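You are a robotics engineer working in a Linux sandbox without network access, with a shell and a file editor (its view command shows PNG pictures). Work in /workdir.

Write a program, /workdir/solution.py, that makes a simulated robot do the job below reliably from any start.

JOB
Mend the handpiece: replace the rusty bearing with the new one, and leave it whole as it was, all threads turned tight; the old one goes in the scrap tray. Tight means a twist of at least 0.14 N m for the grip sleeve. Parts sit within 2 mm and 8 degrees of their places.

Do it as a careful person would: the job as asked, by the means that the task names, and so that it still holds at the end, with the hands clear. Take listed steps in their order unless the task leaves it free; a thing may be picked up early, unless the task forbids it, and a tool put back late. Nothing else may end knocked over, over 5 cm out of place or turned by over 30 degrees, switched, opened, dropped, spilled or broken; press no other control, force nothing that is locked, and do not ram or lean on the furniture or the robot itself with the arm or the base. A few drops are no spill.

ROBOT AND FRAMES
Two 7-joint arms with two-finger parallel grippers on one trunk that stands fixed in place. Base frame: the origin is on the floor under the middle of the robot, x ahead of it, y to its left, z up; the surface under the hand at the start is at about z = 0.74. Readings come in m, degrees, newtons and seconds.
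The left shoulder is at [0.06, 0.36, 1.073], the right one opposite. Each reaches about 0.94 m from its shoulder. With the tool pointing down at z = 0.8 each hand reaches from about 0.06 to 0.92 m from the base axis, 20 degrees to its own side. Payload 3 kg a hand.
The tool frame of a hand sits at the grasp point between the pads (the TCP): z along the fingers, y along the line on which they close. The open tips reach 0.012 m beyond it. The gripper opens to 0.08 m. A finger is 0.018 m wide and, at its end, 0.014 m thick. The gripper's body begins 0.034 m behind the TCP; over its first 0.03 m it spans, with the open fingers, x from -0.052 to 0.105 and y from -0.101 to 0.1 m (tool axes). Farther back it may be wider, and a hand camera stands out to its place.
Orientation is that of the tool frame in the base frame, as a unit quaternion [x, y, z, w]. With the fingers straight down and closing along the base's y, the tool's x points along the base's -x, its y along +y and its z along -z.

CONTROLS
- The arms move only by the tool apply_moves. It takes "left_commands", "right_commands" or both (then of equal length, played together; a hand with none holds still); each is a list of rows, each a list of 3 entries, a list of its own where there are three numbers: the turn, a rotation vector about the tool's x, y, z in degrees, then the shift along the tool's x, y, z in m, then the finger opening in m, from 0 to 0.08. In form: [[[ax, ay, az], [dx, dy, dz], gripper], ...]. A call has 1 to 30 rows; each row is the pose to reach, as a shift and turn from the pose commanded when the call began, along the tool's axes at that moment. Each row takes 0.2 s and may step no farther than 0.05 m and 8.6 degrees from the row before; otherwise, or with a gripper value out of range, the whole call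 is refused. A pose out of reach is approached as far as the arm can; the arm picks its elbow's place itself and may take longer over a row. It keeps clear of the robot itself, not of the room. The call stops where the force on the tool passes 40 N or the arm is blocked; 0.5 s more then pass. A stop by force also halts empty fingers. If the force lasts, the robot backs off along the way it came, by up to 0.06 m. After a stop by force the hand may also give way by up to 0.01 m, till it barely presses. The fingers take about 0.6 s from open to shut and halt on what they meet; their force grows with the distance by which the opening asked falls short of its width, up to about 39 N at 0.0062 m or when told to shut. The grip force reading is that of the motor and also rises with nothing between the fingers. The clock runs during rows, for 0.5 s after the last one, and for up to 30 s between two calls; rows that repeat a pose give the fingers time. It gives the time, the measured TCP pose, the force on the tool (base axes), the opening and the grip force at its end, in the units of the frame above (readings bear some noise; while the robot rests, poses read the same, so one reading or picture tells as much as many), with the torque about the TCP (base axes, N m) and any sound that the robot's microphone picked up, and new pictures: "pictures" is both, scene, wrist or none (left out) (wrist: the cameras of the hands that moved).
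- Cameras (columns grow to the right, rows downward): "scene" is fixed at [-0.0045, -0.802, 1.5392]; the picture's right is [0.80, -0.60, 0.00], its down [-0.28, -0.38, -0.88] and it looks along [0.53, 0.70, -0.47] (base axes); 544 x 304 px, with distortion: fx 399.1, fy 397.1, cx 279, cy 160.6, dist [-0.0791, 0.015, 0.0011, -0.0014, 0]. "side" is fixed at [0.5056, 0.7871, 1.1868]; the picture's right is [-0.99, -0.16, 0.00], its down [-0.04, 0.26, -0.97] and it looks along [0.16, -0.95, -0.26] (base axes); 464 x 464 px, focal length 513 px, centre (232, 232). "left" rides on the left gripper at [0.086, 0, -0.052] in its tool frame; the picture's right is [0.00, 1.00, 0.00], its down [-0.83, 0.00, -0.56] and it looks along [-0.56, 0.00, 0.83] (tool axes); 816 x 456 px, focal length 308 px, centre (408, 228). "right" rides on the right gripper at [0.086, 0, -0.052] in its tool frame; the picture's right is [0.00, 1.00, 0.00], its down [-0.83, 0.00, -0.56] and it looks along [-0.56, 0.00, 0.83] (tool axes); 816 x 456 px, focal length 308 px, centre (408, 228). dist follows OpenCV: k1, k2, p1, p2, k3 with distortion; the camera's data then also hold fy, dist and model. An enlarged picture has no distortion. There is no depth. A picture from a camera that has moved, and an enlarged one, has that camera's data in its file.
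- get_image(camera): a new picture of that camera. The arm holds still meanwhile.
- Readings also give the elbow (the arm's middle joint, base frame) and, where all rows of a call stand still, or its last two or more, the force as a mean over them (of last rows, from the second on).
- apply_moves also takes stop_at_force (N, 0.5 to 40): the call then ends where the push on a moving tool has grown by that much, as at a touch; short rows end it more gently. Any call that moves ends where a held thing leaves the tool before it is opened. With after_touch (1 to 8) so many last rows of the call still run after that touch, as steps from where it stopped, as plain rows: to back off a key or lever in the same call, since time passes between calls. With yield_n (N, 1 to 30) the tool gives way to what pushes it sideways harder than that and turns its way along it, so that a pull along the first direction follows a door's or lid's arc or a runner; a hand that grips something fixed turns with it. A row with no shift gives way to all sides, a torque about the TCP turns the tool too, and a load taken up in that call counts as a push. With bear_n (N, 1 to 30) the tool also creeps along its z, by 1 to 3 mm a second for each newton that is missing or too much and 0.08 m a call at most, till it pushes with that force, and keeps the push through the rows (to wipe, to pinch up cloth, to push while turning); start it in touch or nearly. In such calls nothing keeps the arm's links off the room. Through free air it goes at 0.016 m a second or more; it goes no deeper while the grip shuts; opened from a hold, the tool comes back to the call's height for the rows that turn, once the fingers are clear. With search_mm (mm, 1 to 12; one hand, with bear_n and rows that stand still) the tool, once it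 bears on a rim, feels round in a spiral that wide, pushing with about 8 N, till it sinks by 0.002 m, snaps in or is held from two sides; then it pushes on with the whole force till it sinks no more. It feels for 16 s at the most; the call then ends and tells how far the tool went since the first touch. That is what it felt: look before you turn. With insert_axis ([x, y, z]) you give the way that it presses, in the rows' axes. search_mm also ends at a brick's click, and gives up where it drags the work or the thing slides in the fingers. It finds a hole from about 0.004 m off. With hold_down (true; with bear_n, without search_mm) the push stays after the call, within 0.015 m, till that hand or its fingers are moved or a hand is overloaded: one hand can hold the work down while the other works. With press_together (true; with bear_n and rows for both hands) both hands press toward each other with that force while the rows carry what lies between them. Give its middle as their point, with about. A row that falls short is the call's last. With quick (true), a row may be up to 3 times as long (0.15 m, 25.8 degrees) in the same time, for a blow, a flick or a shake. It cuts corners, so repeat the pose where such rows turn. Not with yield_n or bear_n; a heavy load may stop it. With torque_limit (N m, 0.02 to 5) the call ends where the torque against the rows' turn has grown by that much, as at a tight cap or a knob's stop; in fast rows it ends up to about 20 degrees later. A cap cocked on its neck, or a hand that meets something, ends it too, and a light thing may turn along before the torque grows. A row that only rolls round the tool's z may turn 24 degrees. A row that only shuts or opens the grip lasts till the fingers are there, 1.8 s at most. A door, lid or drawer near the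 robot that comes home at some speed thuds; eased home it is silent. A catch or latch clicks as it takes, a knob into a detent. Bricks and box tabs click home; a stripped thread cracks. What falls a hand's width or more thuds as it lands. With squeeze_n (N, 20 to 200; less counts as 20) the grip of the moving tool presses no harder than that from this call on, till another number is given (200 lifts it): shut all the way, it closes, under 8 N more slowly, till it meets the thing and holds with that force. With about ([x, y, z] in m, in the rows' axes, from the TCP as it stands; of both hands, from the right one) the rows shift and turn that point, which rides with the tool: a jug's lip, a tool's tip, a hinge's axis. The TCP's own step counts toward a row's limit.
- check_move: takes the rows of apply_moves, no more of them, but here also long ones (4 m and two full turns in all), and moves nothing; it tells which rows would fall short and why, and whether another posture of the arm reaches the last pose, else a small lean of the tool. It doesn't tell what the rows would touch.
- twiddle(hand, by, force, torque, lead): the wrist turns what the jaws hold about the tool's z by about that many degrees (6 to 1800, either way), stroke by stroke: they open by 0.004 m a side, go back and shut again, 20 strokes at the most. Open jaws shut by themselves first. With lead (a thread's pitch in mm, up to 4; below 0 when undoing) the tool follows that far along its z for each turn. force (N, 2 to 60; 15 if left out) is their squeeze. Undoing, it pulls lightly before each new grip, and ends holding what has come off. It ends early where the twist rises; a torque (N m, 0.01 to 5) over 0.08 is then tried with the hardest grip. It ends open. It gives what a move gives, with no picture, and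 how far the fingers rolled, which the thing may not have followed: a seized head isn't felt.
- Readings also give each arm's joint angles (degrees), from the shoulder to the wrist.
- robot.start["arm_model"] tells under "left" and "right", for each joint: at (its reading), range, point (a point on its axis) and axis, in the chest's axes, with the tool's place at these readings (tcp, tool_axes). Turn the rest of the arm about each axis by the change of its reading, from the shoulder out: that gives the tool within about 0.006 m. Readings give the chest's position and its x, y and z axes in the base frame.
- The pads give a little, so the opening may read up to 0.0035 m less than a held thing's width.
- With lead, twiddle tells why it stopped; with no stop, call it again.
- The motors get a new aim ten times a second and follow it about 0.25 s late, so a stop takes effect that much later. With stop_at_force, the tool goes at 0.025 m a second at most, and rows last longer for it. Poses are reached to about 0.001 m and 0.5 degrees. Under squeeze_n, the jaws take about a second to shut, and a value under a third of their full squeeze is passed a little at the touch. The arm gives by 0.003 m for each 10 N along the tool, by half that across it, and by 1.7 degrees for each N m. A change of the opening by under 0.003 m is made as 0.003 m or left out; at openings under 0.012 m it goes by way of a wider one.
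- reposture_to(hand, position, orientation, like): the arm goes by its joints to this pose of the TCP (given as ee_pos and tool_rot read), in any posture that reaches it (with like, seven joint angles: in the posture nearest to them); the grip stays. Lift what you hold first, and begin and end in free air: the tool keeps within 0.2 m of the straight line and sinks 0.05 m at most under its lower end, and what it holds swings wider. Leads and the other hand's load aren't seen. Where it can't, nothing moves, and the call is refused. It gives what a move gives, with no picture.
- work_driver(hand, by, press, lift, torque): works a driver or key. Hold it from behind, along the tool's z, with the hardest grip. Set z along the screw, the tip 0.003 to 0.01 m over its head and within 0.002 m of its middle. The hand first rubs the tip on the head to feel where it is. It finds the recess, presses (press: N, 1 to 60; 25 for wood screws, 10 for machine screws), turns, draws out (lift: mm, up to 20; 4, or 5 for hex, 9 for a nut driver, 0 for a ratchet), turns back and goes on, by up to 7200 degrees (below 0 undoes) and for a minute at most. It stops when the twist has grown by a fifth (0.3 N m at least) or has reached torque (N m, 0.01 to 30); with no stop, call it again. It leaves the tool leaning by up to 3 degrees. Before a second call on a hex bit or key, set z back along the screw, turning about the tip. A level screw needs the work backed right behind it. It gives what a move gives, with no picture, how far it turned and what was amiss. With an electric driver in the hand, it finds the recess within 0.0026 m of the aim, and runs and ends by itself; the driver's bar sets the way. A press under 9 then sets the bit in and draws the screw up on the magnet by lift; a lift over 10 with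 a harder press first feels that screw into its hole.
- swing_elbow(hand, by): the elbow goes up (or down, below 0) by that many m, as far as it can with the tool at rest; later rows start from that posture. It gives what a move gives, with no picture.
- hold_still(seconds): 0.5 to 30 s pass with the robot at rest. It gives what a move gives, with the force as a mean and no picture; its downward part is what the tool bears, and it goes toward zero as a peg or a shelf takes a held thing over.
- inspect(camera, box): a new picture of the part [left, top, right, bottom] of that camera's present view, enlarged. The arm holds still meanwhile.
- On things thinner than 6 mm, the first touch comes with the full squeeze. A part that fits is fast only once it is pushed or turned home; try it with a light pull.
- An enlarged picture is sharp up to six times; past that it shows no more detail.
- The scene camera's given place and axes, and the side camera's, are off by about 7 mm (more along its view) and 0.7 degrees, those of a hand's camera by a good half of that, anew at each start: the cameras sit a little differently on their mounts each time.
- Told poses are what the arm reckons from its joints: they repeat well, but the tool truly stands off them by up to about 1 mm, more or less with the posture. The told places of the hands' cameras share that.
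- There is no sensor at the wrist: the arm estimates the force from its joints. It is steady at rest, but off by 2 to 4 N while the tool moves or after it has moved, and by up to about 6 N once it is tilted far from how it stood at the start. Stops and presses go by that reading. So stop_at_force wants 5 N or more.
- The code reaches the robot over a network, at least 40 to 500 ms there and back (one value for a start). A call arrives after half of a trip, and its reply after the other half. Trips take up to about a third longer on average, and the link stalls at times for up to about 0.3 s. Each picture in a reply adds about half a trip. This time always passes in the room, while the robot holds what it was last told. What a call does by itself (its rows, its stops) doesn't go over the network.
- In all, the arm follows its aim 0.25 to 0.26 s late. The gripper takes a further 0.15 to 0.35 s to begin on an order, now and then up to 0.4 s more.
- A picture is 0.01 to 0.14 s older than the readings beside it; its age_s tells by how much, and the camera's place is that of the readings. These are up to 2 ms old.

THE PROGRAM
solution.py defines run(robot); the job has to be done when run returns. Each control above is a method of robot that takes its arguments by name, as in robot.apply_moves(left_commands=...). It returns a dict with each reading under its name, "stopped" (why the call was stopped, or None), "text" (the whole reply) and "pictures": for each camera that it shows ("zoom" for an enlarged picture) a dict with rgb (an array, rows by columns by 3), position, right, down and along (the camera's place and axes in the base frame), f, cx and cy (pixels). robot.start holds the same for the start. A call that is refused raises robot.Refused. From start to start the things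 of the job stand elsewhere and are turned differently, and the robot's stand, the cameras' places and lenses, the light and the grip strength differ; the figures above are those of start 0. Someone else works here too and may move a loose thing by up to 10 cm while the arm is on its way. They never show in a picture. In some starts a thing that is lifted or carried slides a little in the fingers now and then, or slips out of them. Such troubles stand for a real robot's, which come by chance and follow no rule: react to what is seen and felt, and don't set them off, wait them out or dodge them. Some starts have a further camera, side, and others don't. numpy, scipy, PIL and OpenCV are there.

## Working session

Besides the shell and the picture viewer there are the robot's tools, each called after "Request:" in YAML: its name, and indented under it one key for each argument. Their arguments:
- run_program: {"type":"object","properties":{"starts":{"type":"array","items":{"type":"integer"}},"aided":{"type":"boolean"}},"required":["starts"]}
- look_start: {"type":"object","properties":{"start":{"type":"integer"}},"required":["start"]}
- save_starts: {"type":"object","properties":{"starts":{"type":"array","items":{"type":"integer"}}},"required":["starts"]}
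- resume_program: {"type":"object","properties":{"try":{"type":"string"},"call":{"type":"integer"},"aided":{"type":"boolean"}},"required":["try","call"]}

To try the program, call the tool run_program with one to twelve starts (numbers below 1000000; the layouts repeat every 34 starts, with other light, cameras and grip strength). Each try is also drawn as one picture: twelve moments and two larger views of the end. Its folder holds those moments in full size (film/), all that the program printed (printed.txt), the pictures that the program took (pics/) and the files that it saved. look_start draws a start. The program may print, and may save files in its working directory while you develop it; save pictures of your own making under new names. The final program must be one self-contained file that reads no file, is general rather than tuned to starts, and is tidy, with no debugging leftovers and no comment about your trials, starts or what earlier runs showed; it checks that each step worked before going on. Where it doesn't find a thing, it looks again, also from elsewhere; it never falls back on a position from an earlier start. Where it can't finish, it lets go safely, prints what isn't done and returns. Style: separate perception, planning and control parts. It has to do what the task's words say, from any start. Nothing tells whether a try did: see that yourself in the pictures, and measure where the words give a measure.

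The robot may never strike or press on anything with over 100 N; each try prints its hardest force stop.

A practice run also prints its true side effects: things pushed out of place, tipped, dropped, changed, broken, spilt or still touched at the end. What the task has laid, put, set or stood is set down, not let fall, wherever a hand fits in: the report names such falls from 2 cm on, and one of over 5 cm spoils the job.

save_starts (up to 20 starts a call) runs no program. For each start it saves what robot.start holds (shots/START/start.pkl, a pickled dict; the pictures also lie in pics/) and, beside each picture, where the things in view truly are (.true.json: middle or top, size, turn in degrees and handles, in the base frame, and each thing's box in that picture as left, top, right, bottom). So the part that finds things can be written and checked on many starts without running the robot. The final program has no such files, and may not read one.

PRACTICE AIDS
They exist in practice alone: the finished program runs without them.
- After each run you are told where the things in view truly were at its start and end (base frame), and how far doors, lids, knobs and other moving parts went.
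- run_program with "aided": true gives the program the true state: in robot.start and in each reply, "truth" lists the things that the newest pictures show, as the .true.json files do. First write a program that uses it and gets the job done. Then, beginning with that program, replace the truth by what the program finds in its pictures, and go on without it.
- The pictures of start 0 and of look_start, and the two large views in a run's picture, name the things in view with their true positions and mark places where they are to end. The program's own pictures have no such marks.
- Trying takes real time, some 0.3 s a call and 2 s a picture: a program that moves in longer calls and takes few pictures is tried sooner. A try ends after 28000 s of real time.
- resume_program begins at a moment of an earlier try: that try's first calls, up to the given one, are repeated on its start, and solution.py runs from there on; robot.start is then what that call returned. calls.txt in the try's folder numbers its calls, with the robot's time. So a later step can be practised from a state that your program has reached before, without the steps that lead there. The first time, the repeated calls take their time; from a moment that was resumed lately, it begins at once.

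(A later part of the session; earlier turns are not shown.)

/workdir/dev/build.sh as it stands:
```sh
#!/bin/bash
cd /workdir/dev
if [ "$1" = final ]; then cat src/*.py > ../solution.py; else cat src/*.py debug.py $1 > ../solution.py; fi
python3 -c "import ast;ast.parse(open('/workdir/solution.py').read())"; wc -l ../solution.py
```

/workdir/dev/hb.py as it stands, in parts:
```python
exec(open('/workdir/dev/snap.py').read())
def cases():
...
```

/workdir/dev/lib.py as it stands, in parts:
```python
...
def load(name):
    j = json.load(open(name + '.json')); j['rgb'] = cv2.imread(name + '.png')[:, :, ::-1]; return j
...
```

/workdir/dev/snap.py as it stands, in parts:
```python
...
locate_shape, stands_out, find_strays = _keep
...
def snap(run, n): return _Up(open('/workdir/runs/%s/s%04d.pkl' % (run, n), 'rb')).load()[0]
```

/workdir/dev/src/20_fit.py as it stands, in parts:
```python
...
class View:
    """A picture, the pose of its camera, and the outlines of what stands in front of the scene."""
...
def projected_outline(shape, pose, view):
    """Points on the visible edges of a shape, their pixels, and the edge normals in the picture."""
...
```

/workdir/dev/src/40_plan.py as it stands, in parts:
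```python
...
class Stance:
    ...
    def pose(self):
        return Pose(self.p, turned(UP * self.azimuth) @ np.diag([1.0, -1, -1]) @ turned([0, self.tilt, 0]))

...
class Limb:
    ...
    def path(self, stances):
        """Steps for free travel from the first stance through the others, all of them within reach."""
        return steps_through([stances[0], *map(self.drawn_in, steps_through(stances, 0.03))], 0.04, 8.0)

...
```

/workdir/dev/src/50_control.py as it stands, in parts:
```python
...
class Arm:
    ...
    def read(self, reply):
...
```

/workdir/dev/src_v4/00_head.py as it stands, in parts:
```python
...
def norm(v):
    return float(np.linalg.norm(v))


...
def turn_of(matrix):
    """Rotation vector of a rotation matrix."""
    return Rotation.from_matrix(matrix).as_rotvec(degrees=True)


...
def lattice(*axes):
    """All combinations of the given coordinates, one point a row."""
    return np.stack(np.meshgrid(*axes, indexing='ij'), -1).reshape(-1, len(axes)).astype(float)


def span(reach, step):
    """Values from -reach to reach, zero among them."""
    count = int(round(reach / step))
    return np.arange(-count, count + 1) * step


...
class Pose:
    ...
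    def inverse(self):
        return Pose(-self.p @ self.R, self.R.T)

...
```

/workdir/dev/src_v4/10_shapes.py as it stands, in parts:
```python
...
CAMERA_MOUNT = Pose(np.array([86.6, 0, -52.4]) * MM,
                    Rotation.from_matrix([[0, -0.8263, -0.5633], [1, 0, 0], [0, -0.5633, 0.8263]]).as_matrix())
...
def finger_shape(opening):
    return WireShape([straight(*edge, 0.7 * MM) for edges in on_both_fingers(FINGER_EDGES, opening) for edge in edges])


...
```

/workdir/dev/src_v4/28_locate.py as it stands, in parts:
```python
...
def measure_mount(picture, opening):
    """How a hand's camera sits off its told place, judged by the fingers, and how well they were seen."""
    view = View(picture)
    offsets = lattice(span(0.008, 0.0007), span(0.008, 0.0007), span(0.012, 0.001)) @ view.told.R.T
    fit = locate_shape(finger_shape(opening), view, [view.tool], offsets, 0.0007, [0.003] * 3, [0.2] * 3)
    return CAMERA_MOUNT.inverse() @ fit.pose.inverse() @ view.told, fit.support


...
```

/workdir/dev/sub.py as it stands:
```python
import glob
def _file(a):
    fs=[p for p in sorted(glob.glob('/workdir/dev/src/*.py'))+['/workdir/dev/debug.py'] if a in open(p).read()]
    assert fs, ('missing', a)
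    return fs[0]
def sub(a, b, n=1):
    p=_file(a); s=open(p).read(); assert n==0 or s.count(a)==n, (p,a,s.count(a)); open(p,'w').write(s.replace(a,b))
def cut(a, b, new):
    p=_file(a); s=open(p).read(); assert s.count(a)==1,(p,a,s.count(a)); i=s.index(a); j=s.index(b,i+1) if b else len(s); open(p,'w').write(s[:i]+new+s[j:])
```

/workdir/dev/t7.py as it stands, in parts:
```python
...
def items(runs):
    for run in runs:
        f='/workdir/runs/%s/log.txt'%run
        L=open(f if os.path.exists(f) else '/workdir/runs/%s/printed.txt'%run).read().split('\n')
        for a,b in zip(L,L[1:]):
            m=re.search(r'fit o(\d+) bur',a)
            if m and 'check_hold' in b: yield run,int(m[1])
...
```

```bash
cd /workdir && grep -n "TROUBLE" runs/059_start117/log.txt | head -40 | cut -c1-170; echo; grep -n "TROUBLE" runs/059_start125/log.txt | head -30 | cut -c1-170
```

```text
12:  48.8 c27   TROUBLE in find_axis : the handpiece cannot be made out on its fixture
22:  93.0 c52   TROUBLE in find_axis : the handpiece cannot be made out on its fixture
32: 137.5 c77   TROUBLE in find_axis : the handpiece cannot be made out on its fixture
108: 382.6 c236   TROUBLE in set_down : the left hand was stopped: stopped in row 17 (left hand): the held thing left the tool; the commanded pose is now the measured one
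130: 440.3 c270    TROUBLE in check_hold : the nose cone cannot be made out in the fingers
135: 443.6 c273   TROUBLE in check_hold : the nose cone cannot be made out in the fingers
161: 670.2 c352    TROUBLE in check_hold : the grip sleeve cannot be made out in the fingers
166: 673.7 c355   TROUBLE in check_hold : the grip sleeve cannot be made out in the fingers
191: 813.5 c428    TROUBLE in check_hold : the front bearing cannot be made out in the fingers
196: 817.0 c431   TROUBLE in check_hold : the front bearing cannot be made out in the fingers
218: 922.6 c496    TROUBLE in check_hold : the spring cannot be made out in the fingers
223: 928.7 c499   TROUBLE in check_hold : the spring cannot be made out in the fingers
245:1040.0 c566    TROUBLE in check_hold : the spacer cannot be made out in the fingers
250:1043.3 c569   TROUBLE in check_hold : the spacer cannot be made out in the fingers
273:1192.6 c647   TROUBLE in take_off : the rusty bearing is not seen on the spindle
640:1875.6 c988   TROUBLE in pick_up : the rusty bearing cannot be got at
986:2498.1 c1308   TROUBLE in pick_up : the rusty bearing cannot be got at
1367:3292.1 c1700   TROUBLE in pick_up : the rusty bearing cannot be got at
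1722:3874.1 c2018   TROUBLE in pick_up : the rusty bearing cannot be got at
2072:4549.1 c2345   TROUBLE in pick_up : the rusty bearing cannot be got at
2447:5349.1 c2730   TROUBLE in pick_up : the rusty bearing cannot be got at
2801:6060.6 c3080   TROUBLE in pick_up : the rusty bearing cannot be got at
3152:6772.4 c3427   TROUBLE in pick_up : the spring cannot be got at
3446:7365.2 c3719   TROUBLE in pick_up : the spring cannot be got at
3778:8038.3 c4050   TROUBLE in pick_up : the spring cannot be got at
4095:8779.3 c4396   TROUBLE in pick_up : the spring cannot be got at
4416:9393.4 c4708   TROUBLE in pick_up : the spring cannot be got at
4711:9985.1 c5010   TROUBLE in pick_up : the spring cannot be got at
5044:10629.0 c5335   TROUBLE in pick_up : the spring cannot be got at
5375:11320.8 c5663   TROUBLE in pick_up : the spring cannot be got at
5694:11974.2 c5977   TROUBLE in pick_up : the spring cannot be got at
5998:12628.0 c6294   TROUBLE in pick_up : the spring cannot be got at

40: 126.9 c78   TROUBLE in set_down : the left hand was stopped: stopped in row 18 (left hand): the held thing left the tool; the commanded pose is now the measured one
497:2001.4 c1037   TROUBLE in pick_up : the left hand was stopped: stopped in row 2 (left hand): the force on the tool passed its limit at 40 N (the readings are from aft
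679:2662.9 c1375   TROUBLE in set_down : the left hand was stopped: stopped in row 5 (left hand): the held thing left the tool; the commanded pose is now the measured one
717:2770.7 c1448   TROUBLE in drive : the bur has gone down beside its place
761:2906.5 c1541   TROUBLE in drive : the bur has gone down beside its place
809:3041.1 c1640    TROUBLE in set_down : the left hand was stopped: stopped in row 5 (left hand): the held thing left the tool; the commanded pose is now the measured on
950:3694.8 c1974    TROUBLE in grip : the fingers did not close on the bur
1017:3897.1 c2107   TROUBLE in drive : the bur has gone down beside its place
1054:4005.2 c2177   TROUBLE in drive : the bur has gone down beside its place
1106:4174.7 c2303   TROUBLE in drive : the bur has gone down beside its place
1145:4296.2 c2385   TROUBLE in drive : the bur has gone down beside its place
```

```bash
cd /workdir && sed -n 1,75p runs/059_start117/log.txt | cut -c1-175; sed -n 124,136p runs/059_start117/log.txt | cut -c1-175
```

```text
   0.0 c0    fit o001 wire sup 0.59 seen 1.00 at [0.4458 0.3811 1.1552] lean 179.9 
   0.0 c0    fit o002 wire sup 0.91 seen 1.00 at [ 0.6204 -0.149   1.1818] lean 179.9 
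   0.0 c0 > survey 
   6.0 c2  > look_around 
  10.8 c5      fit o003 wire sup 0.59 seen 1.00 at [0.721  0.2426 1.1172] lean 179.8 
  17.7 c9      fit o004 wire sup 0.58 seen 1.00 at [0.7289 0.2399 1.1217] lean 179.7 
  24.5 c13      fit o005 wire sup 0.57 seen 1.00 at [0.7349 0.2322 1.122 ] lean 179.8 
  31.1 c17      fit o006 wire sup 0.59 seen 1.00 at [0.727  0.2266 1.1218] lean 179.8 
  37.0 c21      fit o007 nose cone sup 0.57 seen 1.00 at [0.7924 0.2181 0.863 ] lean 0.0 err [ 2.4 -1.9 -0.5] tilt 0
  42.9 c24      fit o008 nose cone sup 0.65 seen 1.00 at [0.7929 0.2226 0.863 ] lean 0.0 err [ 2.9  2.6 -0.5] tilt 0
  48.8 c27      fit o009 nose cone sup 0.57 seen 1.00 at [0.7877 0.2231 0.863 ] lean 0.0 err [-2.3  3.1 -0.5] tilt 0
  48.8 c27   TROUBLE in find_axis : the handpiece cannot be made out on its fixture
  48.8 c27 > survey 
  48.8 c27  > look_around 
  54.8 c30      fit o010 wire sup 0.58 seen 1.00 at [0.7208 0.2427 1.1166] lean 179.7 
  61.6 c34      fit o011 wire sup 0.56 seen 1.00 at [0.7368 0.2395 1.1163] lean 179.8 
  68.3 c38      fit o012 wire sup 0.57 seen 1.00 at [0.7346 0.2326 1.1216] lean 179.8 
  75.2 c42      fit o013 wire sup 0.57 seen 1.00 at [0.7268 0.2261 1.122 ] lean 179.8 
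  81.2 c46      fit o014 nose cone sup 0.52 seen 1.00 at [0.7923 0.2175 0.863 ] lean 0.0 err [ 2.3 -2.5 -0.5] tilt 0
  87.1 c49      fit o015 nose cone sup 0.59 seen 1.00 at [0.7927 0.2223 0.863 ] lean 0.0 err [ 2.7  2.3 -0.5] tilt 0
  93.0 c52      fit o016 nose cone sup 0.58 seen 1.00 at [0.7882 0.2233 0.863 ] lean 0.0 err [-1.8  3.3 -0.5] tilt 0
  93.0 c52   TROUBLE in find_axis : the handpiece cannot be made out on its fixture
  93.0 c52 > survey 
  93.0 c52  > look_around 
  99.1 c55      fit o017 wire sup 0.57 seen 1.00 at [0.7212 0.2424 1.1167] lean 179.9 
 106.0 c59      fit o018 wire sup 0.58 seen 1.00 at [0.7288 0.2411 1.1224] lean 179.7 
 112.9 c63      fit o019 wire sup 0.58 seen 1.00 at [0.7355 0.2321 1.1217] lean 179.8 
 119.8 c67      fit o020 wire sup 0.59 seen 1.00 at [0.719  0.2272 1.1171] lean 179.8 
 125.8 c71      fit o021 nose cone sup 0.53 seen 1.00 at [0.792  0.2181 0.863 ] lean 0.0 err [ 2.  -1.9 -0.5] tilt 0
 131.6 c74      fit o022 nose cone sup 0.57 seen 1.00 at [0.7929 0.2224 0.863 ] lean 0.0 err [ 2.9  2.4 -0.5] tilt 0
 137.5 c77      fit o023 nose cone sup 0.54 seen 1.00 at [0.788  0.2231 0.863 ] lean 0.0 err [-2.   3.1 -0.5] tilt 0
 137.5 c77   TROUBLE in find_axis : the handpiece cannot be made out on its fixture
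 137.5 c77 > survey 
 137.5 c77  > look_around 
 143.4 c80      fit o024 wire sup 0.59 seen 1.00 at [0.7214 0.2417 1.1167] lean 179.8 
 150.1 c84      fit o025 wire sup 0.60 seen 1.00 at [0.7289 0.2404 1.1221] lean 180.0 
 157.0 c88      fit o026 wire sup 0.58 seen 1.00 at [0.7349 0.2323 1.122 ] lean 179.6 
 163.8 c92      fit o027 wire sup 0.58 seen 1.00 at [0.7266 0.2259 1.122 ] lean 179.9 
 169.7 c96      fit o028 nose cone sup 0.88 seen 1.00 at [0.7877 0.2174 0.863 ] lean 0.0 err [-2.3 -2.6 -0.5] tilt 0
 175.5 c99      fit o029 nose cone sup 0.81 seen 1.00 at [0.7926 0.2179 0.863 ] lean 0.0 err [ 2.6 -2.1 -0.5] tilt 0
 181.5 c102      fit o030 nose cone sup 0.91 seen 1.00 at [0.7926 0.2225 0.8629] lean 0.0 err [ 2.6  2.5 -0.6] tilt 0
 181.5 c102    find_axis  [0.7926 0.2225 0.    ] left mount [-0.0071 -0.0008  0.0018] 0.60
 181.5 c103  > search new bearing
 181.5 c103      strays o031 ['[0.744 0.236] 73x5', '[0.778 0.161] 68x7', '[0.705 0.126] 20x20', '[0.962 0.238] 39x4', '[0.957 0.293] 65x5', '[0.923 0.088] 70x4', '[0.953 0.34
 186.3 c106       fit o032 rusty bearing sup 0.51 seen 1.00 at [0.7573 0.2184 0.7485] lean 90.6 err [58.9 93.1  5.5] tilt 0
 186.3 c106       fit o033 rusty bearing sup 0.34 seen 1.00 at [0.759 0.223 0.74 ] lean 0.0 err [ 58.  100.    0.5] tilt 0
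 186.3 c106       fit o034 rusty bearing sup 0.43 seen 1.00 at [0.7555 0.2194 0.7545] lean 90.2 err [57.  94.  11.5] tilt 0
 186.3 c106       fit o035 rusty bearing sup 0.37 seen 1.00 at [0.7596 0.22   0.7546] lean 91.1 err [56.  99.4 11.5] tilt 0
 186.3 c106       stands_out 0.13
 186.3 c106     identify new bearing 0.0 at [0.7435 0.2358 0.74  ]
 192.8 c109       fit o036 rusty bearing sup 0.54 seen 1.00 at [0.7457 0.1761 0.7486] lean 92.4 err [48.2 53.   5.5] tilt 0
 192.8 c109       fit o037 rusty bearing sup 0.37 seen 1.00 at [0.7535 0.1715 0.74  ] lean 0.0 err [52.5 48.5  0.5] tilt 0
 192.8 c109       fit o038 rusty bearing sup 0.49 seen 1.00 at [0.7388 0.1829 0.7549] lean 94.0 err [41.3 59.9 11.6] tilt 0
 192.8 c109       fit o039 rusty bearing sup 0.49 seen 1.00 at [0.7538 0.1738 0.7547] lean 91.5 err [49.3 50.8 11.6] tilt 0
 192.8 c109       stands_out 0.07
 192.8 c109     identify new bearing 0.0 at [0.7777 0.1609 0.74  ]
 198.0 c112       fit o040 rusty bearing sup 0.51 seen 1.00 at [0.6987 0.1244 0.7485] lean 90.0 err [0.5 3.5 5.5] tilt 0
 198.0 c112       fit o041 rusty bearing sup 0.81 seen 1.00 at [0.7003 0.1277 0.74  ] lean 0.0 err [-0.7  4.7  0.5] tilt 0
 198.0 c112       stands_out 0.86
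 204.0 c115       fit o042 rusty bearing sup 0.80 seen 1.00 at [0.7046 0.1253 0.74  ] lean 0.0 err [3.6 2.3 0.5] tilt 0
 204.0 c115     identify new bearing 0.7981863104321499 at [0.7045 0.1263 0.74  ]
 204.0 c115 > lay_aside bur
 204.0 c115  > take_off bur
 212.3 c119      fit o043 bur sup 0.26 seen 1.00 at [0.7931 0.2219 0.878 ] lean 0.5 err [ 3.   2.1 10.4] tilt 0
 216.9 c122      fit o044 bur sup 0.33 seen 1.00 at [0.7925 0.2225 0.8652] lean 0.1 err [ 2.6  2.5 -2.4] tilt 0
 227.1 c127     grip  left p [0.792  0.2205 0.9103] lag -0.2 w 0.0050 q3 -27 q7 -14 tilt 8
 230.3 c128     ! ['heard: pop, pop']
 231.6 c130       fit o045 bur sup 0.44 seen 0.70 at [0.7917 0.2222 0.8998] lean 0.1 err [0.7 0.3 0.2] tilt 1
 231.6 c131       fit o046 bur sup 0.46 seen 0.70 at [0.7917 0.2224 0.8979] lean 0.1 err [ 0.7  0.3 -1.7] tilt 1
 231.6 c131     check_hold  foot [-5.9 -0.1 42. ] tilt 8.1 w 0.0050
 231.6 c131  > stow_bur 
 246.1 c138       fit o047 bur sup 0.46 seen 0.70 at [0.8689 0.4242 0.7792] lean 0.1 err [-1.2 -0.8 -0.4] tilt 1
 246.1 c139       fit o048 bur sup 0.47 seen 0.70 at [0.8689 0.4242 0.7793] lean 0.2 err [-1.2 -0.8 -0.3] tilt 1
 246.1 c139     check_hold  foot [-6.   0.2 42.4] tilt 8.1 w 0.0050
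 246.1 c140      fit o049 wire sup 0.53 seen 1.00 at [0.8704 0.4174 0.74  ] lean 0.0 
 422.2 c260      fit o075 nose cone sup 0.17 seen 1.00 at [0.7921 0.2221 0.8616] lean 0.1 err [ 2.2  2.1 -2.9] tilt 0
 428.2 c263      fit o076 nose cone sup 0.56 seen 1.00 at [0.7921 0.2235 0.8621] lean 2.3 err [ 2.2  2.9 -2.4] tilt 0
 435.8 c266     grip  left p [0.7927 0.2222 0.877 ] lag 0.1 w 0.0221 q3 -35 q7 45 tilt 0
 440.3 c269       fit o077 nose cone sup 0.24 seen 0.79 at [0.7927 0.2227 0.8901] lean 0.1 err [ 2.7  2.8 -3.4] tilt 0
 440.3 c270       fit o078 nose cone sup 0.28 seen 0.75 at [0.7908 0.2215 0.8921] lean 0.1 err [ 0.8  1.5 -1.4] tilt 0
 440.3 c270       fit o079 nose cone sup 0.45 seen 0.80 at [0.7885 0.2189 0.892 ] lean 17.2 err [ 1.1  1.9 -2.1] tilt 0
 440.3 c270    TROUBLE in check_hold : the nose cone cannot be made out in the fingers
 440.3 c270 > recover nose cone
 443.6 c272      fit o080 nose cone sup 0.28 seen 0.75 at [0.792  0.2231 0.933 ] lean 0.1 err [ 2.   3.1 -1.5] tilt 0
 443.6 c273      fit o081 nose cone sup 0.34 seen 0.70 at [0.7913 0.2215 0.9347] lean 0.1 err [1.3 1.5 0.2] tilt 0
 443.6 c273      fit o082 nose cone sup 0.48 seen 0.79 at [0.7881 0.218  0.9347] lean 16.2 err [ 0.6  0.9 -0.4] tilt 0
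 443.6 c273   TROUBLE in check_hold : the nose cone cannot be made out in the fingers
 443.6 c273  > release 
```

```bash
cd /workdir && cat ov.py; python3 ov.py 059_start117 1 2 3 5; cat runs/059_start117/pics/000_left.json 2>/dev/null | head -c 600; ls runs/059_start117/pics | head
```

```text
import sys,glob,cv2,numpy as np
# ov.py rundir n n n ... : sheet of overlays, centre crops
d=sorted(glob.glob('/workdir/runs/'+sys.argv[1]+'*'))[0]; ims=[]; w=456
for a in sys.argv[2:]:
    if a.startswith('w'): w=int(a[1:]); continue
    f=d+'/o%03d.jpg'%int(a) if a.isdigit() else glob.glob(d+'/pics/%03d_*.png'%int(a[1:]))[0]
    im=cv2.imread(f)
    if not a.isdigit(): im=im[::-1,::-1].copy(); cv2.putText(im,a,(190,22),0,.7,(0,0,255),2)
    im=cv2.resize(im,(816,456)); ims.append(im[:,408-w//2:408+w//2])
c=min(len(ims),1830//w); ims+=[ims[0]*0]*(-len(ims)%c)
cv2.imwrite('/workdir/v/a.jpg',np.vstack([np.hstack(ims[i:i+c]) for i in range(0,len(ims),c)]),[1,90])
{"position": [0.352, 0.3732, 1.2107], "right": [0.0006, 1.0, 0.0009], "down": [0.8267, -0.0011, 0.5625], "along": [0.5625, 0.0004, -0.8268], "f": 308.3, "cx": 408.0, "cy": 228.0, "age_s": 0.025}000_left.json
000_left.png
000_right.json
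000_right.png
000_scene.json
000_scene.png
000_side.json
000_side.png
006_left.json
006_left.png
```

View /workdir/v/a.jpg

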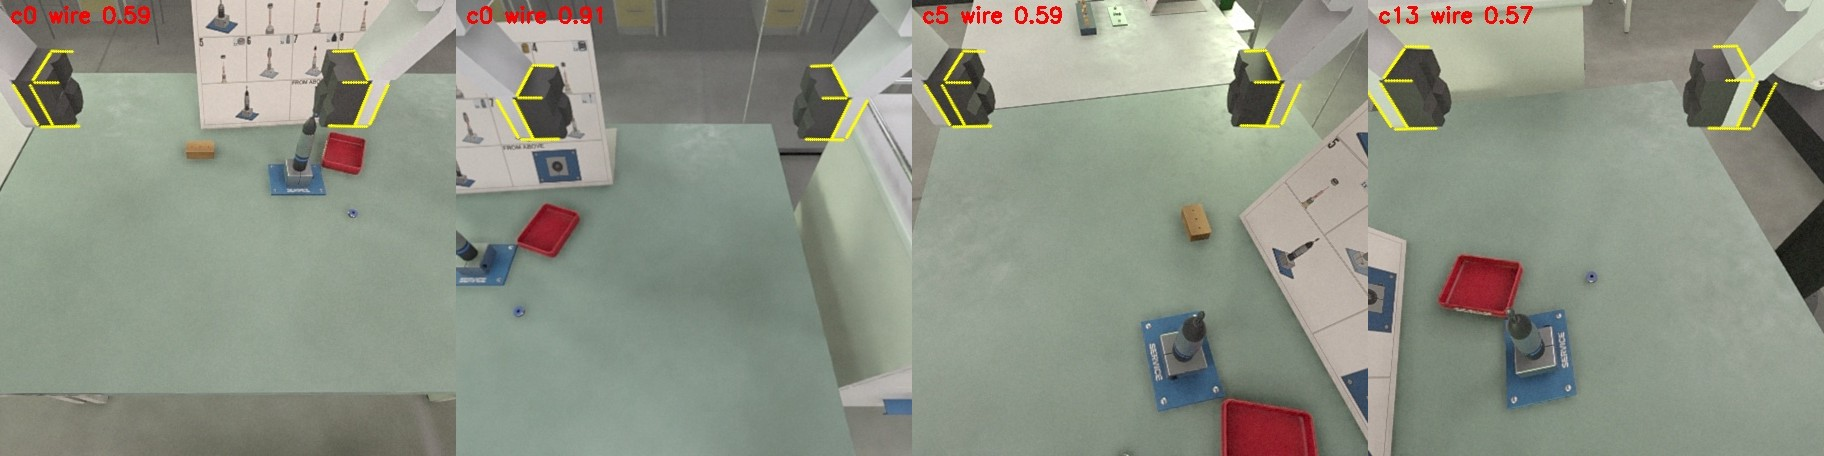

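```bash
cd /workdir && grep -h "find_axis " runs/*/log.txt | grep mount | sed 's/.*mount \[//; s/\]//' | sort -u > /tmp/m.txt; python3 - <<'E'
import numpy as np
m=np.loadtxt('/tmp/m.txt'); print(len(m), m[:,:3].std(0)*1e3, abs(m[:,:3]).max(0)*1e3, np.sort(m[:,3])[:12])
E
cat dev/snap.py; ls shots | wc -l
```

```text
68 [2.55840936 2.23151528 4.06264419] [ 7.1  6.5 10.6] [0.6  0.71 0.72 0.83 0.84 0.85 0.86 0.86 0.86 0.87 0.88 0.88]
import os; os.makedirs('/tmp/w', exist_ok=True); os.chdir('/tmp/w')
__file__ = '/workdir/dev/lib.py'
exec(open('/workdir/dev/lib.py').read())
_keep = locate_shape, stands_out, find_strays
exec(open('/workdir/dev/debug.py').read())
locate_shape, stands_out, find_strays = _keep
_D.spy = None
def snap(run, n): return _Up(open('/workdir/runs/%s/s%04d.pkl' % (run, n), 'rb')).load()[0]
34
```

```bash
cd /workdir && cat > /tmp/t1.py <<'E'
exec(open('/workdir/dev/snap.py').read())
import json,glob,time
from PIL import Image
def pic(run,side,n=0):
    d=json.load(open(f'/workdir/runs/{run}/pics/{n:03d}_{side}.json')); d['rgb']=np.array(Image.open(f'/workdir/runs/{run}/pics/{n:03d}_{side}.png').convert('RGB')); return d
def mm(picture, opening, r1, r2, st):
    view = View(picture)
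    offsets = lattice(span(r1, st), span(r1, st), span(r2, st*1.5)) @ view.told.R.T
    fit = locate_shape(finger_shape(opening), view, [view.tool], offsets, st, [0.003] * 3, [0.2] * 3)
    return CAMERA_MOUNT.inverse() @ fit.pose.inverse() @ view.told, fit.support
p=pic('059_start117','left')
for a in ((.008,.012,.0007),(.016,.022,.0007),(.016,.022,.001)):
    t=time.time(); e,s=mm(p,0.08,*a); print(a,e.p*1e3,s,time.time()-t)
E
python3 /tmp/t1.py; nproc
```

```text
(0.008, 0.012, 0.0007) [-7.9231 -4.2717 -6.4991] 0.5979146223902975 0.23652076721191406
(0.016, 0.022, 0.0007) [-9.9721 -2.599  -2.1913] 0.9354230174729171 1.2435188293457031
(0.016, 0.022, 0.001) [-9.9717 -2.5997 -2.1936] 0.9349520439725458 0.4499237537384033
2
```

```bash
cd /workdir && cat >> /tmp/t1.py <<'E'
seen=set(); bad=0; S=[]
for r in sorted(glob.glob('/workdir/runs/*start*')):
    run=r.split('/')[-1]; k=run.split('start')[1]
    if k in seen or not os.path.exists(r+'/pics/000_left.json'): continue
    seen.add(k)
    for side in ('left','right'):
        try: p=pic(run,side)
        except Exception: continue
        e0,s0=mm(p,0.08,.008,.012,.0007); e1,s1=mm(p,0.08,.016,.024,.001); S.append(s1)
        if norm(e0.p-e1.p)>0.0003 or s1<0.8: print(run,side,(e0.p*1e3).round(1),round(s0,2),(e1.p*1e3).round(1),round(s1,2))
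print(len(S),np.sort(S)[:10])
E
python3 /tmp/t1.py
```

```text
(0.008, 0.012, 0.0007) [-7.9231 -4.2717 -6.4991] 0.5979146223902975 0.2428739070892334
(0.016, 0.022, 0.0007) [-9.9721 -2.599  -2.1913] 0.9354230174729171 1.2451579570770264
(0.016, 0.022, 0.001) [-9.9717 -2.5997 -2.1936] 0.9349520439725458 0.45638537406921387
035_start55 left [-1.  -0.9  1.4] 0.73 [-1.  -0.9  1.4] 0.73
038_start76 left [ 2.4  0.5 -1.3] 0.65 [ 2.5  0.3 -1.4] 0.68
059_start117 left [-7.9 -4.3 -6.5] 0.6 [-10.   -2.6  -2.2] 0.93
154 [0.6819 0.7324 0.8108 0.8298 0.8358 0.8537 0.8549 0.8552 0.8616 0.8645]
```

```bash
cd /workdir && sed -n 14,75p runs/059_start125/log.txt | cut -c1-190
```

```text
  53.6 c29       fit o008 rusty bearing sup 0.34 seen 1.00 at [0.73   0.0185 0.74  ] lean 0.0 err [-22.  111.5   0.5] tilt 0
  53.6 c29       stands_out 0.27
  53.6 c29     identify new bearing 0.0 at [0.7351 0.0217 0.74  ]
  62.0 c32       fit o009 rusty bearing sup 0.65 seen 1.00 at [ 0.7444 -0.0851  0.7484] lean 89.1 err [-5.   5.6  5.5] tilt 0
  62.0 c32       fit o010 rusty bearing sup 0.88 seen 1.00 at [ 0.7472 -0.0901  0.74  ] lean 0.0 err [-4.8  2.9  0.5] tilt 0
  62.0 c32       stands_out 0.79
  67.6 c35       fit o011 rusty bearing sup 0.87 seen 1.00 at [ 0.7517 -0.0884  0.74  ] lean 0.0 err [-0.3  4.6  0.5] tilt 0
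  67.6 c35     identify new bearing 0.873070508812919 at [ 0.7523 -0.0897  0.74  ]
  67.6 c35 > lay_aside bur
  67.6 c35  > take_off bur
  75.2 c39      fit o012 bur sup 0.79 seen 1.00 at [0.6857 0.072  0.8673] lean 0.8 err [-4.4  1.6 -0.3] tilt 0
  81.9 c44     grip  left p [0.6859 0.0722 0.9107] lag 0.2 w 0.0048 q3 -4 q7 -7 tilt 0
  85.0 c45     ! ['heard: pop']
  86.2 c47       fit o013 bur sup 0.70 seen 0.72 at [0.6829 0.0725 0.8998] lean 0.3 err [-6.9  3.5  0.2] tilt 1
  86.2 c48       fit o014 bur sup 0.74 seen 0.72 at [0.6829 0.0725 0.9007] lean 0.4 err [-7.   3.5  1.1] tilt 1
  86.2 c48     check_hold  foot [-0.  -0.  40.6] tilt -0.0 w 0.0048
  86.2 c48  > stow_bur 
  94.8 c54       fit o015 bur sup 0.74 seen 0.73 at [0.7621 0.2707 0.7789] lean 0.2 err [-7.8  1.7  1.3] tilt 0
  94.8 c55       fit o016 bur sup 0.78 seen 0.72 at [0.7622 0.2708 0.7809] lean 0.1 err [-7.8  1.8  3.3] tilt 0
  94.8 c55     check_hold  foot [-0.  -0.1 40.1] tilt -0.0 w 0.0048
  94.8 c56      fit o017 wire sup 0.57 seen 1.00 at [0.7652 0.2711 0.74  ] lean 0.0 
 115.3 c70     feel_down  True to 0.7961 p [0.7653 0.2714 0.7962] lag 0.1 w 0.0052
 120.2 c74     feel_down  False to 0.7851 p [0.7659 0.2713 0.789 ] lag 4.9 w 0.0052
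 122.0 c75  > set_down 
 122.0 c77     spot_on_table  az 85 tilt 50 p [0.554  0.058  0.7667]
 126.9 c78     ! ['heard: thud', 'stopped in row 18 (left hand): the held thing left the tool; the commanded pose is now the measured one']
 126.9 c78   TROUBLE in set_down : the left hand was stopped: stopped in row 18 (left hand): the held thing left the tool; the commanded pose is now the measured one
 126.9 c78 > recover bur
 126.9 c78  > release 
 131.0 c81  > find bur
 135.4 c85      fit o018 bur sup 0.32 seen 1.00 at [0.7616 0.2722 0.745 ] lean 2.0 err [115.5 178.3  22.4] tilt 101
 135.4 c85   > search bur
 140.6 c88       strays o019 ['[0.628 0.093] 14x6']
 144.6 c91        fit o020 bur sup 0.72 seen 1.00 at [0.6653 0.0974 0.7415] lean 87.2 err [-4.8  1.1 -4.3] tilt 101
 144.6 c91        stands_out 0.91
 150.4 c94        fit o021 bur sup 0.60 seen 1.00 at [0.6709 0.1014 0.7414] lean 87.1 err [ 0.8  4.6 -4.3] tilt 101
 150.4 c95        fit o022 bur sup 0.62 seen 1.00 at [0.67   0.1012 0.7414] lean 87.1 err [-0.   4.5 -4.3] tilt 101
 150.4 c95      identify bur 0.601900016536641 at [0.6278 0.0933 0.74  ]
 150.4 c95       strays o023 ['[0.625 0.093] 10x10']
 156.6 c98        fit o024 bur sup 0.72 seen 1.00 at [0.6653 0.0973 0.7415] lean 87.3 err [-4.8  0.9 -4.3] tilt 101
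 156.6 c98        stands_out 0.91
 162.2 c101        fit o025 bur sup 0.59 seen 1.00 at [0.6689 0.1009 0.7415] lean 87.2 err [-1.2  4.1 -4.3] tilt 101
 162.2 c102        fit o026 bur sup 0.64 seen 1.00 at [0.6689 0.1009 0.7414] lean 87.0 err [-1.2  4.2 -4.3] tilt 101
 162.2 c102      identify bur 0.5910739167563845 at [0.6253 0.0931 0.74  ]
 167.3 c105      identify bur 0.0 at [0.6473 0.1511 0.74  ]
 167.3 c105    > look_around 
 190.5 c117       strays o027 ['[0.626 0.092] 12x6', '[0.792 0.288] 39x6', '[0.303 0.104] 111x12', '[0.305 0.049] 112x16', '[0.302 0.462] 10x5']
 198.4 c120        fit o028 bur sup 0.73 seen 1.00 at [0.6654 0.0975 0.7416] lean 87.4 err [-4.7  1.  -4.3] tilt 101
 198.4 c120        stands_out 0.90
 204.0 c123        fit o029 bur sup 0.62 seen 1.00 at [0.6701 0.101  0.7416] lean 87.4 err [-0.   4.2 -4.3] tilt 101
 204.0 c124        fit o030 bur sup 0.62 seen 1.00 at [0.6688 0.1008 0.7414] lean 87.0 err [-1.3  4.  -4.3] tilt 101
 204.0 c124      identify bur 0.6177570595994964 at [0.6255 0.0918 0.74  ]
 209.8 c127      identify bur 0.0 at [0.792  0.2884 0.74  ]
 216.5 c130      identify bur 0.0 at [0.303  0.1039 0.74  ]
 219.9 c133      identify bur 0.0 at [0.3053 0.0491 0.74  ]
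 226.3 c136      identify bur 0.0 at [0.3023 0.4616 0.74  ]
 226.3 c136       strays o031 ['[0.627 0.095] 10x10', '[ 0.721 -0.005] 10x10', '[ 0.797 -0.131] 10x10', '[0.317 0.093] 10x10', '[0.301 0.145] 10x10', '[0.319 0.035] 10x10', '[0.301 0.061] 10
 232.6 c139        fit o032 bur sup 0.74 seen 1.00 at [0.6653 0.0973 0.7415] lean 87.3 err [-4.8  1.  -4.3] tilt 101
 232.6 c139        stands_out 0.89
 238.1 c142        fit o033 bur sup 0.57 seen 1.00 at [0.6708 0.1008 0.7415] lean 87.3 err [ 0.6  4.4 -4.3] tilt 101
 238.1 c143        fit o034 bur sup 0.66 seen 1.00 at [0.6701 0.1011 0.7414] lean 87.1 err [ 0.   4.5 -4.3] tilt 101
 238.1 c143        stands_out 0.75
```

```bash
cd /workdir && python3 - <<'E'
import sys
exec(open('dev/sub.py').read())
sub("""    offsets = lattice(span(0.008, 0.0007), span(0.008, 0.0007), span(0.012, 0.001)) @ view.told.R.T
    fit = locate_shape(finger_shape(opening), view, [view.tool], offsets, 0.0007, [0.003] * 3, [0.2] * 3)
""","""    offsets = lattice(span(0.016, 0.001), span(0.016, 0.001), span(0.024, 0.0015)) @ view.told.R.T
    fit = locate_shape(finger_shape(opening), view, [view.tool], offsets, 0.001, [0.003] * 3, [0.2] * 3)
""")
E
sed -n 1,13p runs/059_start125/log.txt | cut -c1-170; grep -n "grip  \|check_hold  \|feel_down\|heard\|> \(pick\|set_d\|drive\|fit\|lay_a\|nudge\)\|choose" runs/059_start125/log.txt | awk -F: '$1>75 && $1<770' | cut -d: -f2- | cut -c1-150 | grep -v "bearing\|spacer\|spring" | awk '{c=substr($2,2)+0} c<1130 && c>960 || c>1290'
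```

```text
   0.0 c0    fit o001 wire sup 0.91 seen 1.00 at [0.4633 0.2486 1.1049] lean 179.9 
   0.0 c0    fit o002 wire sup 0.93 seen 1.00 at [ 0.5142 -0.2355  1.1531] lean 179.8 
   0.0 c0 > survey 
   4.9 c2  > look_around 
  25.9 c14   > raise_elbow 
  29.6 c16     raise_elbow  q3 27
  33.4 c19      fit o003 nose cone sup 0.96 seen 1.00 at [0.6936 0.0689 0.863 ] lean 0.0 err [ 3.6 -1.1 -0.5] tilt 0
  38.9 c22      fit o004 nose cone sup 0.95 seen 1.00 at [0.6912 0.074  0.863 ] lean 0.0 err [ 1.2  4.  -0.5] tilt 0
  44.3 c25      fit o005 nose cone sup 0.93 seen 1.00 at [0.6859 0.0717 0.863 ] lean 0.0 err [-4.1  1.7 -0.5] tilt 0
  44.3 c25    find_axis  [0.686  0.0716 0.    ] left mount [-0.0004  0.0049  0.0019] 0.91
  44.3 c26  > search new bearing
  44.3 c26      strays o006 ['[0.735 0.022] 20x5', '[ 0.752 -0.09 ] 21x21', '[0.743 0.269] 60x6', '[ 0.747 -0.167] 28x5']
  53.6 c29       fit o007 rusty bearing sup 0.49 seen 1.00 at [0.7345 0.0208 0.7485] lean 89.3 err [-21.  113.9   5.5] tilt 0
1830.6 c969     feel_down  True to 0.8628 p [0.6844 0.0729 0.8621] lag 3.3 w 0.0241
1830.6 c969  > drive grip sleeve
1830.6 c969     feel_down  False to 0.8498 p [0.6844 0.0729 0.8621] lag 3.3 w 0.0241
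1840.5 c975    grip  left p [0.6865 0.0718 0.8536] lag -0.1 w 0.0241 q3 -4 q7 -2 tilt 0
1840.5 c975  > drive grip sleeve
1841.7 c976     feel_down  False to 0.8505 p [0.6865 0.0718 0.8536] lag 2.9 w 0.0241
1924.4 c982 > fit nose cone
1924.4 c982  > pick_up nose cone
1924.4 c983     choose_grasp nose cone az 142 tilt 0 p [0.5515 0.0423 0.754 ] skew 0 shift 0 off 0 hold -0 left room 33.9
1939.9 c992     grip  left p [0.551  0.0426 0.7536] lag -0.2 w 0.0218 q3 9 q7 4 tilt 0
1941.3 c995     check_hold  foot [-4.2  0.  12.8] tilt 0.0 w 0.0218
1945.5 c997    check_hold  foot [-4.2  0.  12.8] tilt 0.1 w 0.0218
1961.4 c1009     feel_down  True to 0.8818 p [0.6846 0.0728 0.8813] lag 2.6 w 0.0215
1961.4 c1009  > drive nose cone
1968.8 c1015      ! ['heard: snap']
1968.8 c1015     feel_down  True to 0.8708 p [0.685  0.0725 0.8768] lag 10.1 w 0.0215
1974.9 c1019 > fit bur
1974.9 c1019  > pick_up bur
1974.9 c1020     choose_grasp bur az 179 tilt -13 p [0.6242 0.096  0.7547] skew -8 shift 6 off 0 hold 90 left room 7.1
2000.2 c1036     grip  left p [0.6186 0.091  0.7541] lag -0.4 w 0.0044 q3 -4 q7 41 tilt -13
2628.8 c1357 > fit bur
2628.8 c1357  > pick_up bur
2637.3 c1360     choose_grasp bur az 181 tilt -8 p [0.6282 0.1098 0.7547] skew -4 shift 6 off -14 hold 99 left room 4.5
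2658.3 c1371     grip  left p [0.6229 0.1062 0.7539] lag -0.2 w 0.0044 q3 18 q7 52 tilt -8
2660.4 c1372     check_hold  foot [-45.1  -0.    8.1] tilt 94.5 w 0.0044
2660.4 c1372  > set_down 
2692.6 c1394 > fit bur
2692.6 c1394  > pick_up bur
2692.6 c1395     choose_grasp bur az -7 tilt 48 p [0.5341 0.1175 0.7549] skew 0 shift 0 off 0 hold -39 left room 92.8
2715.0 c1406     grip  left p [0.5418 0.1157 0.7549] lag -0.0 w 0.0048 q3 5 q7 -16 tilt 48
2717.0 c1409     check_hold  foot [15.6 -0.  37.6] tilt -39.0 w 0.0048
2726.8 c1414    check_hold  foot [15.8  0.3 37.9] tilt -39.0 w 0.0044
2743.3 c1426     feel_down  True to 0.9164 p [0.6859 0.0838 0.9147] lag -0.7 w 0.0048
2743.3 c1426  > drive bur
2750.8 c1432     feel_down  True to 0.9024 p [0.6858 0.0836 0.9025] lag -0.9 w 0.0044
2750.8 c1432   > set_down 
2757.7 c1436      check_hold  foot [15.8  0.3 37.9] tilt -39.0 w 0.0044
2765.6 c1442      feel_down  False to 0.7546 p [0.5543 0.0561 0.7563] lag 2.3 w 0.0044
2798.3 c1463 > fit bur
2798.3 c1463  > pick_up bur
2798.3 c1464     choose_grasp bur az 84 tilt 48 p [0.5503 0.0571 0.7549] skew 0 shift 0 off 0 hold -39 left room 18.3
2817.9 c1475     grip  left p [0.5541 0.0563 0.755 ] lag -0.0 w 0.0048 q3 -10 q7 -34 tilt 48
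2819.9 c1478     check_hold  foot [17.8  0.2 40.3] tilt -39.0 w 0.0048
2830.5 c1483    check_hold  foot [17.1  0.2 39.5] tilt -39.0 w 0.0044
2839.9 c1489     feel_down  False to 0.9185 p [0.6759 0.0651 0.9313] lag 3.8 w 0.0044
2841.3 c1492     check_hold  foot [17.2  0.5 39.5] tilt -39.1 w 0.0044
2852.9 c1500     feel_down  False to 0.9185 p [0.6767 0.065  0.9313] lag 3.8 w 0.0044
2854.3 c1503     check_hold  foot [16.7  0.5 39. ] tilt -39.1 w 0.0044
2874.9 c1518     feel_down  True to 0.9178 p [0.6752 0.0646 0.9165] lag -0.3 w 0.0044
2874.9 c1518  > drive bur
2883.4 c1525     feel_down  True to 0.9038 p [0.6754 0.0645 0.9019] lag -0.9 w 0.0044
2883.4 c1525   > set_down 
2895.1 c1530      check_hold  foot [16.7  0.5 39. ] tilt -39.1 w 0.0044
2901.7 c1535      feel_down  False to 0.7540 p [0.553  0.0543 0.7574] lag 2.5 w 0.0044
```

```bash
cd /workdir && cat > /tmp/t2.py <<'E'
exec(open('/tmp/t1.py').read().split("p=pic(")[0])
ims=[]
for run in ('059_start125','059_start126'):
    p=pic(run,'left'); print({k:v for k,v in p.items() if k!='rgb'})
    view=View(p); e,s=measure_mount(p,0.08); print(e.p*1e3,turn_of(e.R),s)
    v=View(p,e); im=p['rgb'][:,:,::-1].copy(); im=((im/255)**0.6*255).astype(np.uint8)
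    im=cv2.resize(im,None,fx=4,fy=4,interpolation=cv2.INTER_CUBIC)
    _,px,_=projected_outline(finger_shape(0.08),v.tool,v)
    for u,w in px: cv2.circle(im,(int((u+.5)*4),int((w+.5)*4)),1,(0,255,255),-1)
    ims.append(np.hstack([im[1150:1824,600:1200],im[1150:1824,2050:2650]]))
cv2.imwrite('/workdir/v/a.jpg',np.vstack(ims))
E
dev/build.sh >/dev/null; python3 /tmp/t2.py; head -5 runs/059_start125/calls.txt; cat dev/lib.py | head -20
```

```text
{'position': [0.3819, 0.2481, 1.1586], 'right': [-0.0009, 1.0, -0.0001], 'down': [0.8272, 0.0009, 0.5619], 'along': [0.5619, 0.0005, -0.8272], 'f': 308.3, 'cx': 408.0, 'cy': 228.0, 'age_s': 0.032}
[-0.4399  4.8249  1.8221] [-0.0227  0.0063  0.0082] 0.9119037876454849
{'position': [0.4383, 0.2249, 1.243], 'right': [0.0017, 1.0, -0.0011], 'down': [0.8261, -0.0007, 0.5636], 'along': [0.5636, -0.0019, -0.8261], 'f': 308.3, 'cx': 408.0, 'cy': 228.0, 'age_s': 0.045}
[-2.2648  1.0854 -0.8583] [ 0.0128 -0.0442 -0.0689] 0.9166396073919898
1 3.5 s apply_moves
2 4.9 s apply_moves
3 7.7 s apply_moves
4 9.1 s apply_moves
5 9.6 s get_image
import glob, json, pickle, os
_d = os.path.dirname(os.path.abspath(__file__))
exec(compile(''.join(open(f).read() for f in sorted(glob.glob(_d + '/src/*.py'))), 'sol', 'exec'))
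np.set_printoptions(precision=3, suppress=True, linewidth=170)
def load(name):
    j = json.load(open(name + '.json')); j['rgb'] = cv2.imread(name + '.png')[:, :, ::-1]; return j
def tru(j, name):
    for t in j.get('truth') or []:
        if t['name'].startswith(name) and 'centre' in t: return t
def overlay(view, items, label='', gamma=0.7, up=1):
    im = ((view.rgb / 255) ** gamma * 255).astype(np.uint8)[:, :, ::-1].copy()
    if up != 1: im = cv2.resize(im, None, fx=up, fy=up, interpolation=cv2.INTER_CUBIC)
    for shape, pose in items:
        _, px, _ = projected_outline(shape, pose, view)
        for (u, v), ok in zip((px + 0.5) * up - 0.5, view.shows(px)):
            if abs(u) < 5000 and abs(v) < 5000: cv2.circle(im, (int(round(u * 16)), int(round(v * 16))), 16, (0, 255, 255) if ok else (255, 0, 255), -1, cv2.LINE_AA, 4)
    im = im[::-1, ::-1].copy(); cv2.putText(im, label, (5, 18), 0, 0.6, (0, 0, 255), 2); return im
def sheet(ims, cols, out='/workdir/v/a.jpg', scale=1.0, crop=None):
    if crop: ims = [i[:, i.shape[1] // 2 - crop // 2:i.shape[1] // 2 + crop // 2] for i in ims]
    ims = ims + [ims[0] * 0] * (-len(ims) % cols)
```

View /workdir/v/a.jpg

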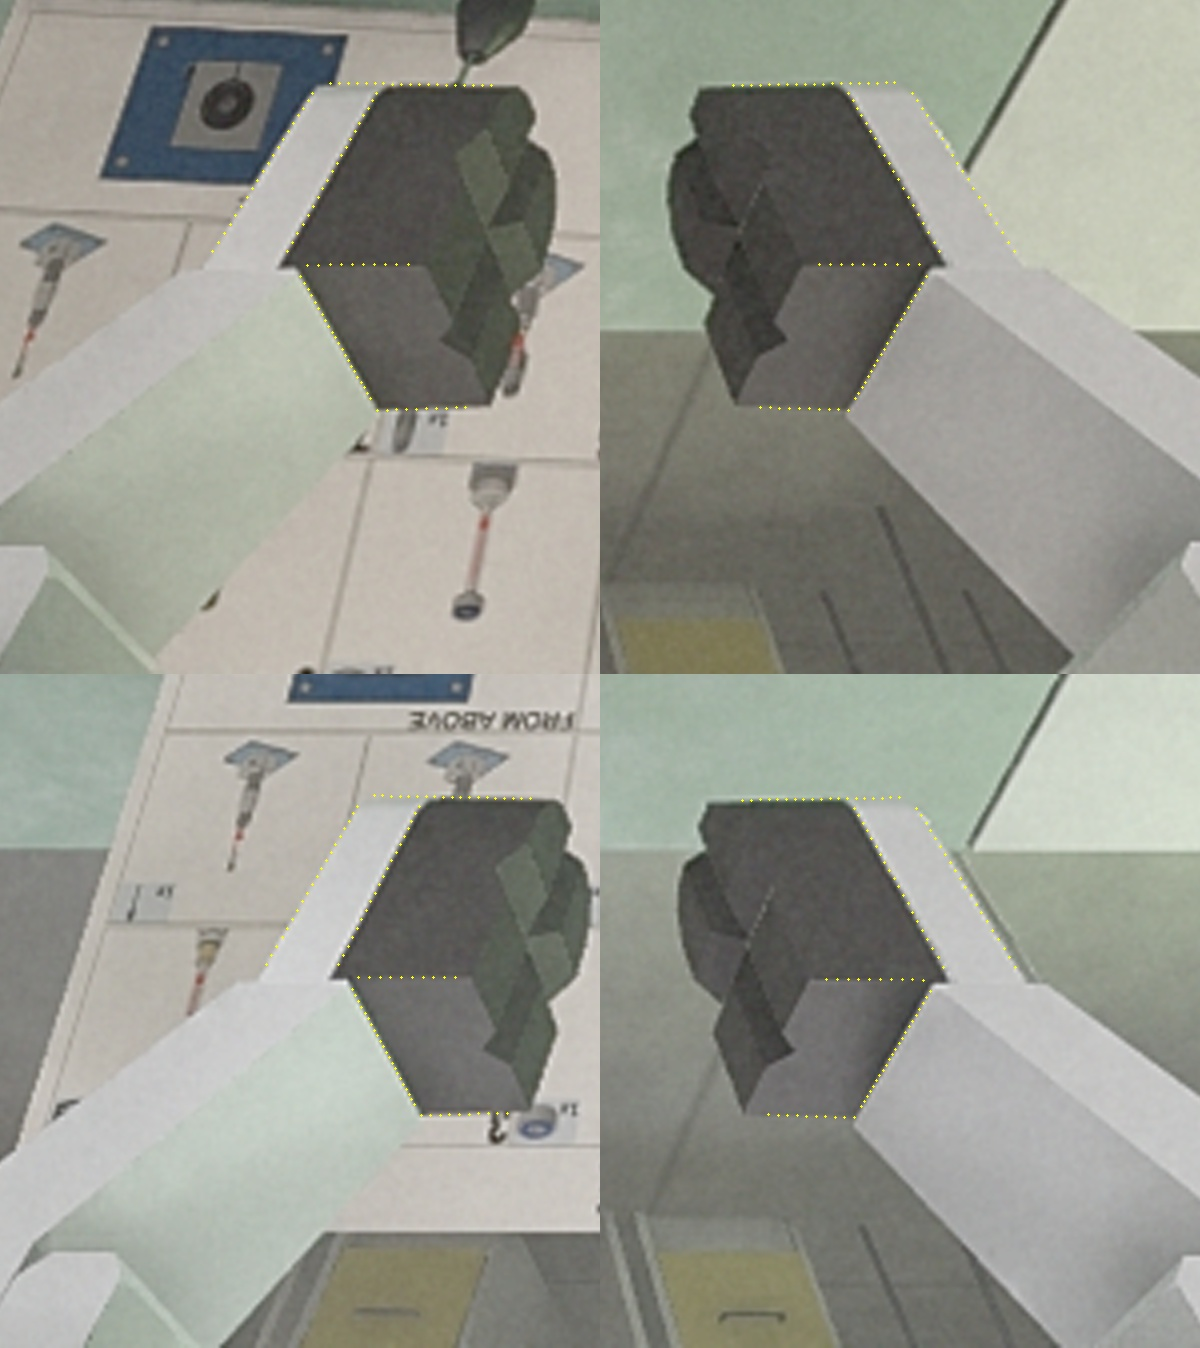

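Request:
save_starts:
  starts: [125,117]

```text
shots/125: start.pkl, pics/000_scene.true.json, pics/000_right.true.json, pics/000_left.true.json, pics/000_side.true.json
shots/117: start.pkl, pics/000_scene.true.json, pics/000_right.true.json, pics/000_left.true.json, pics/000_side.true.json
```

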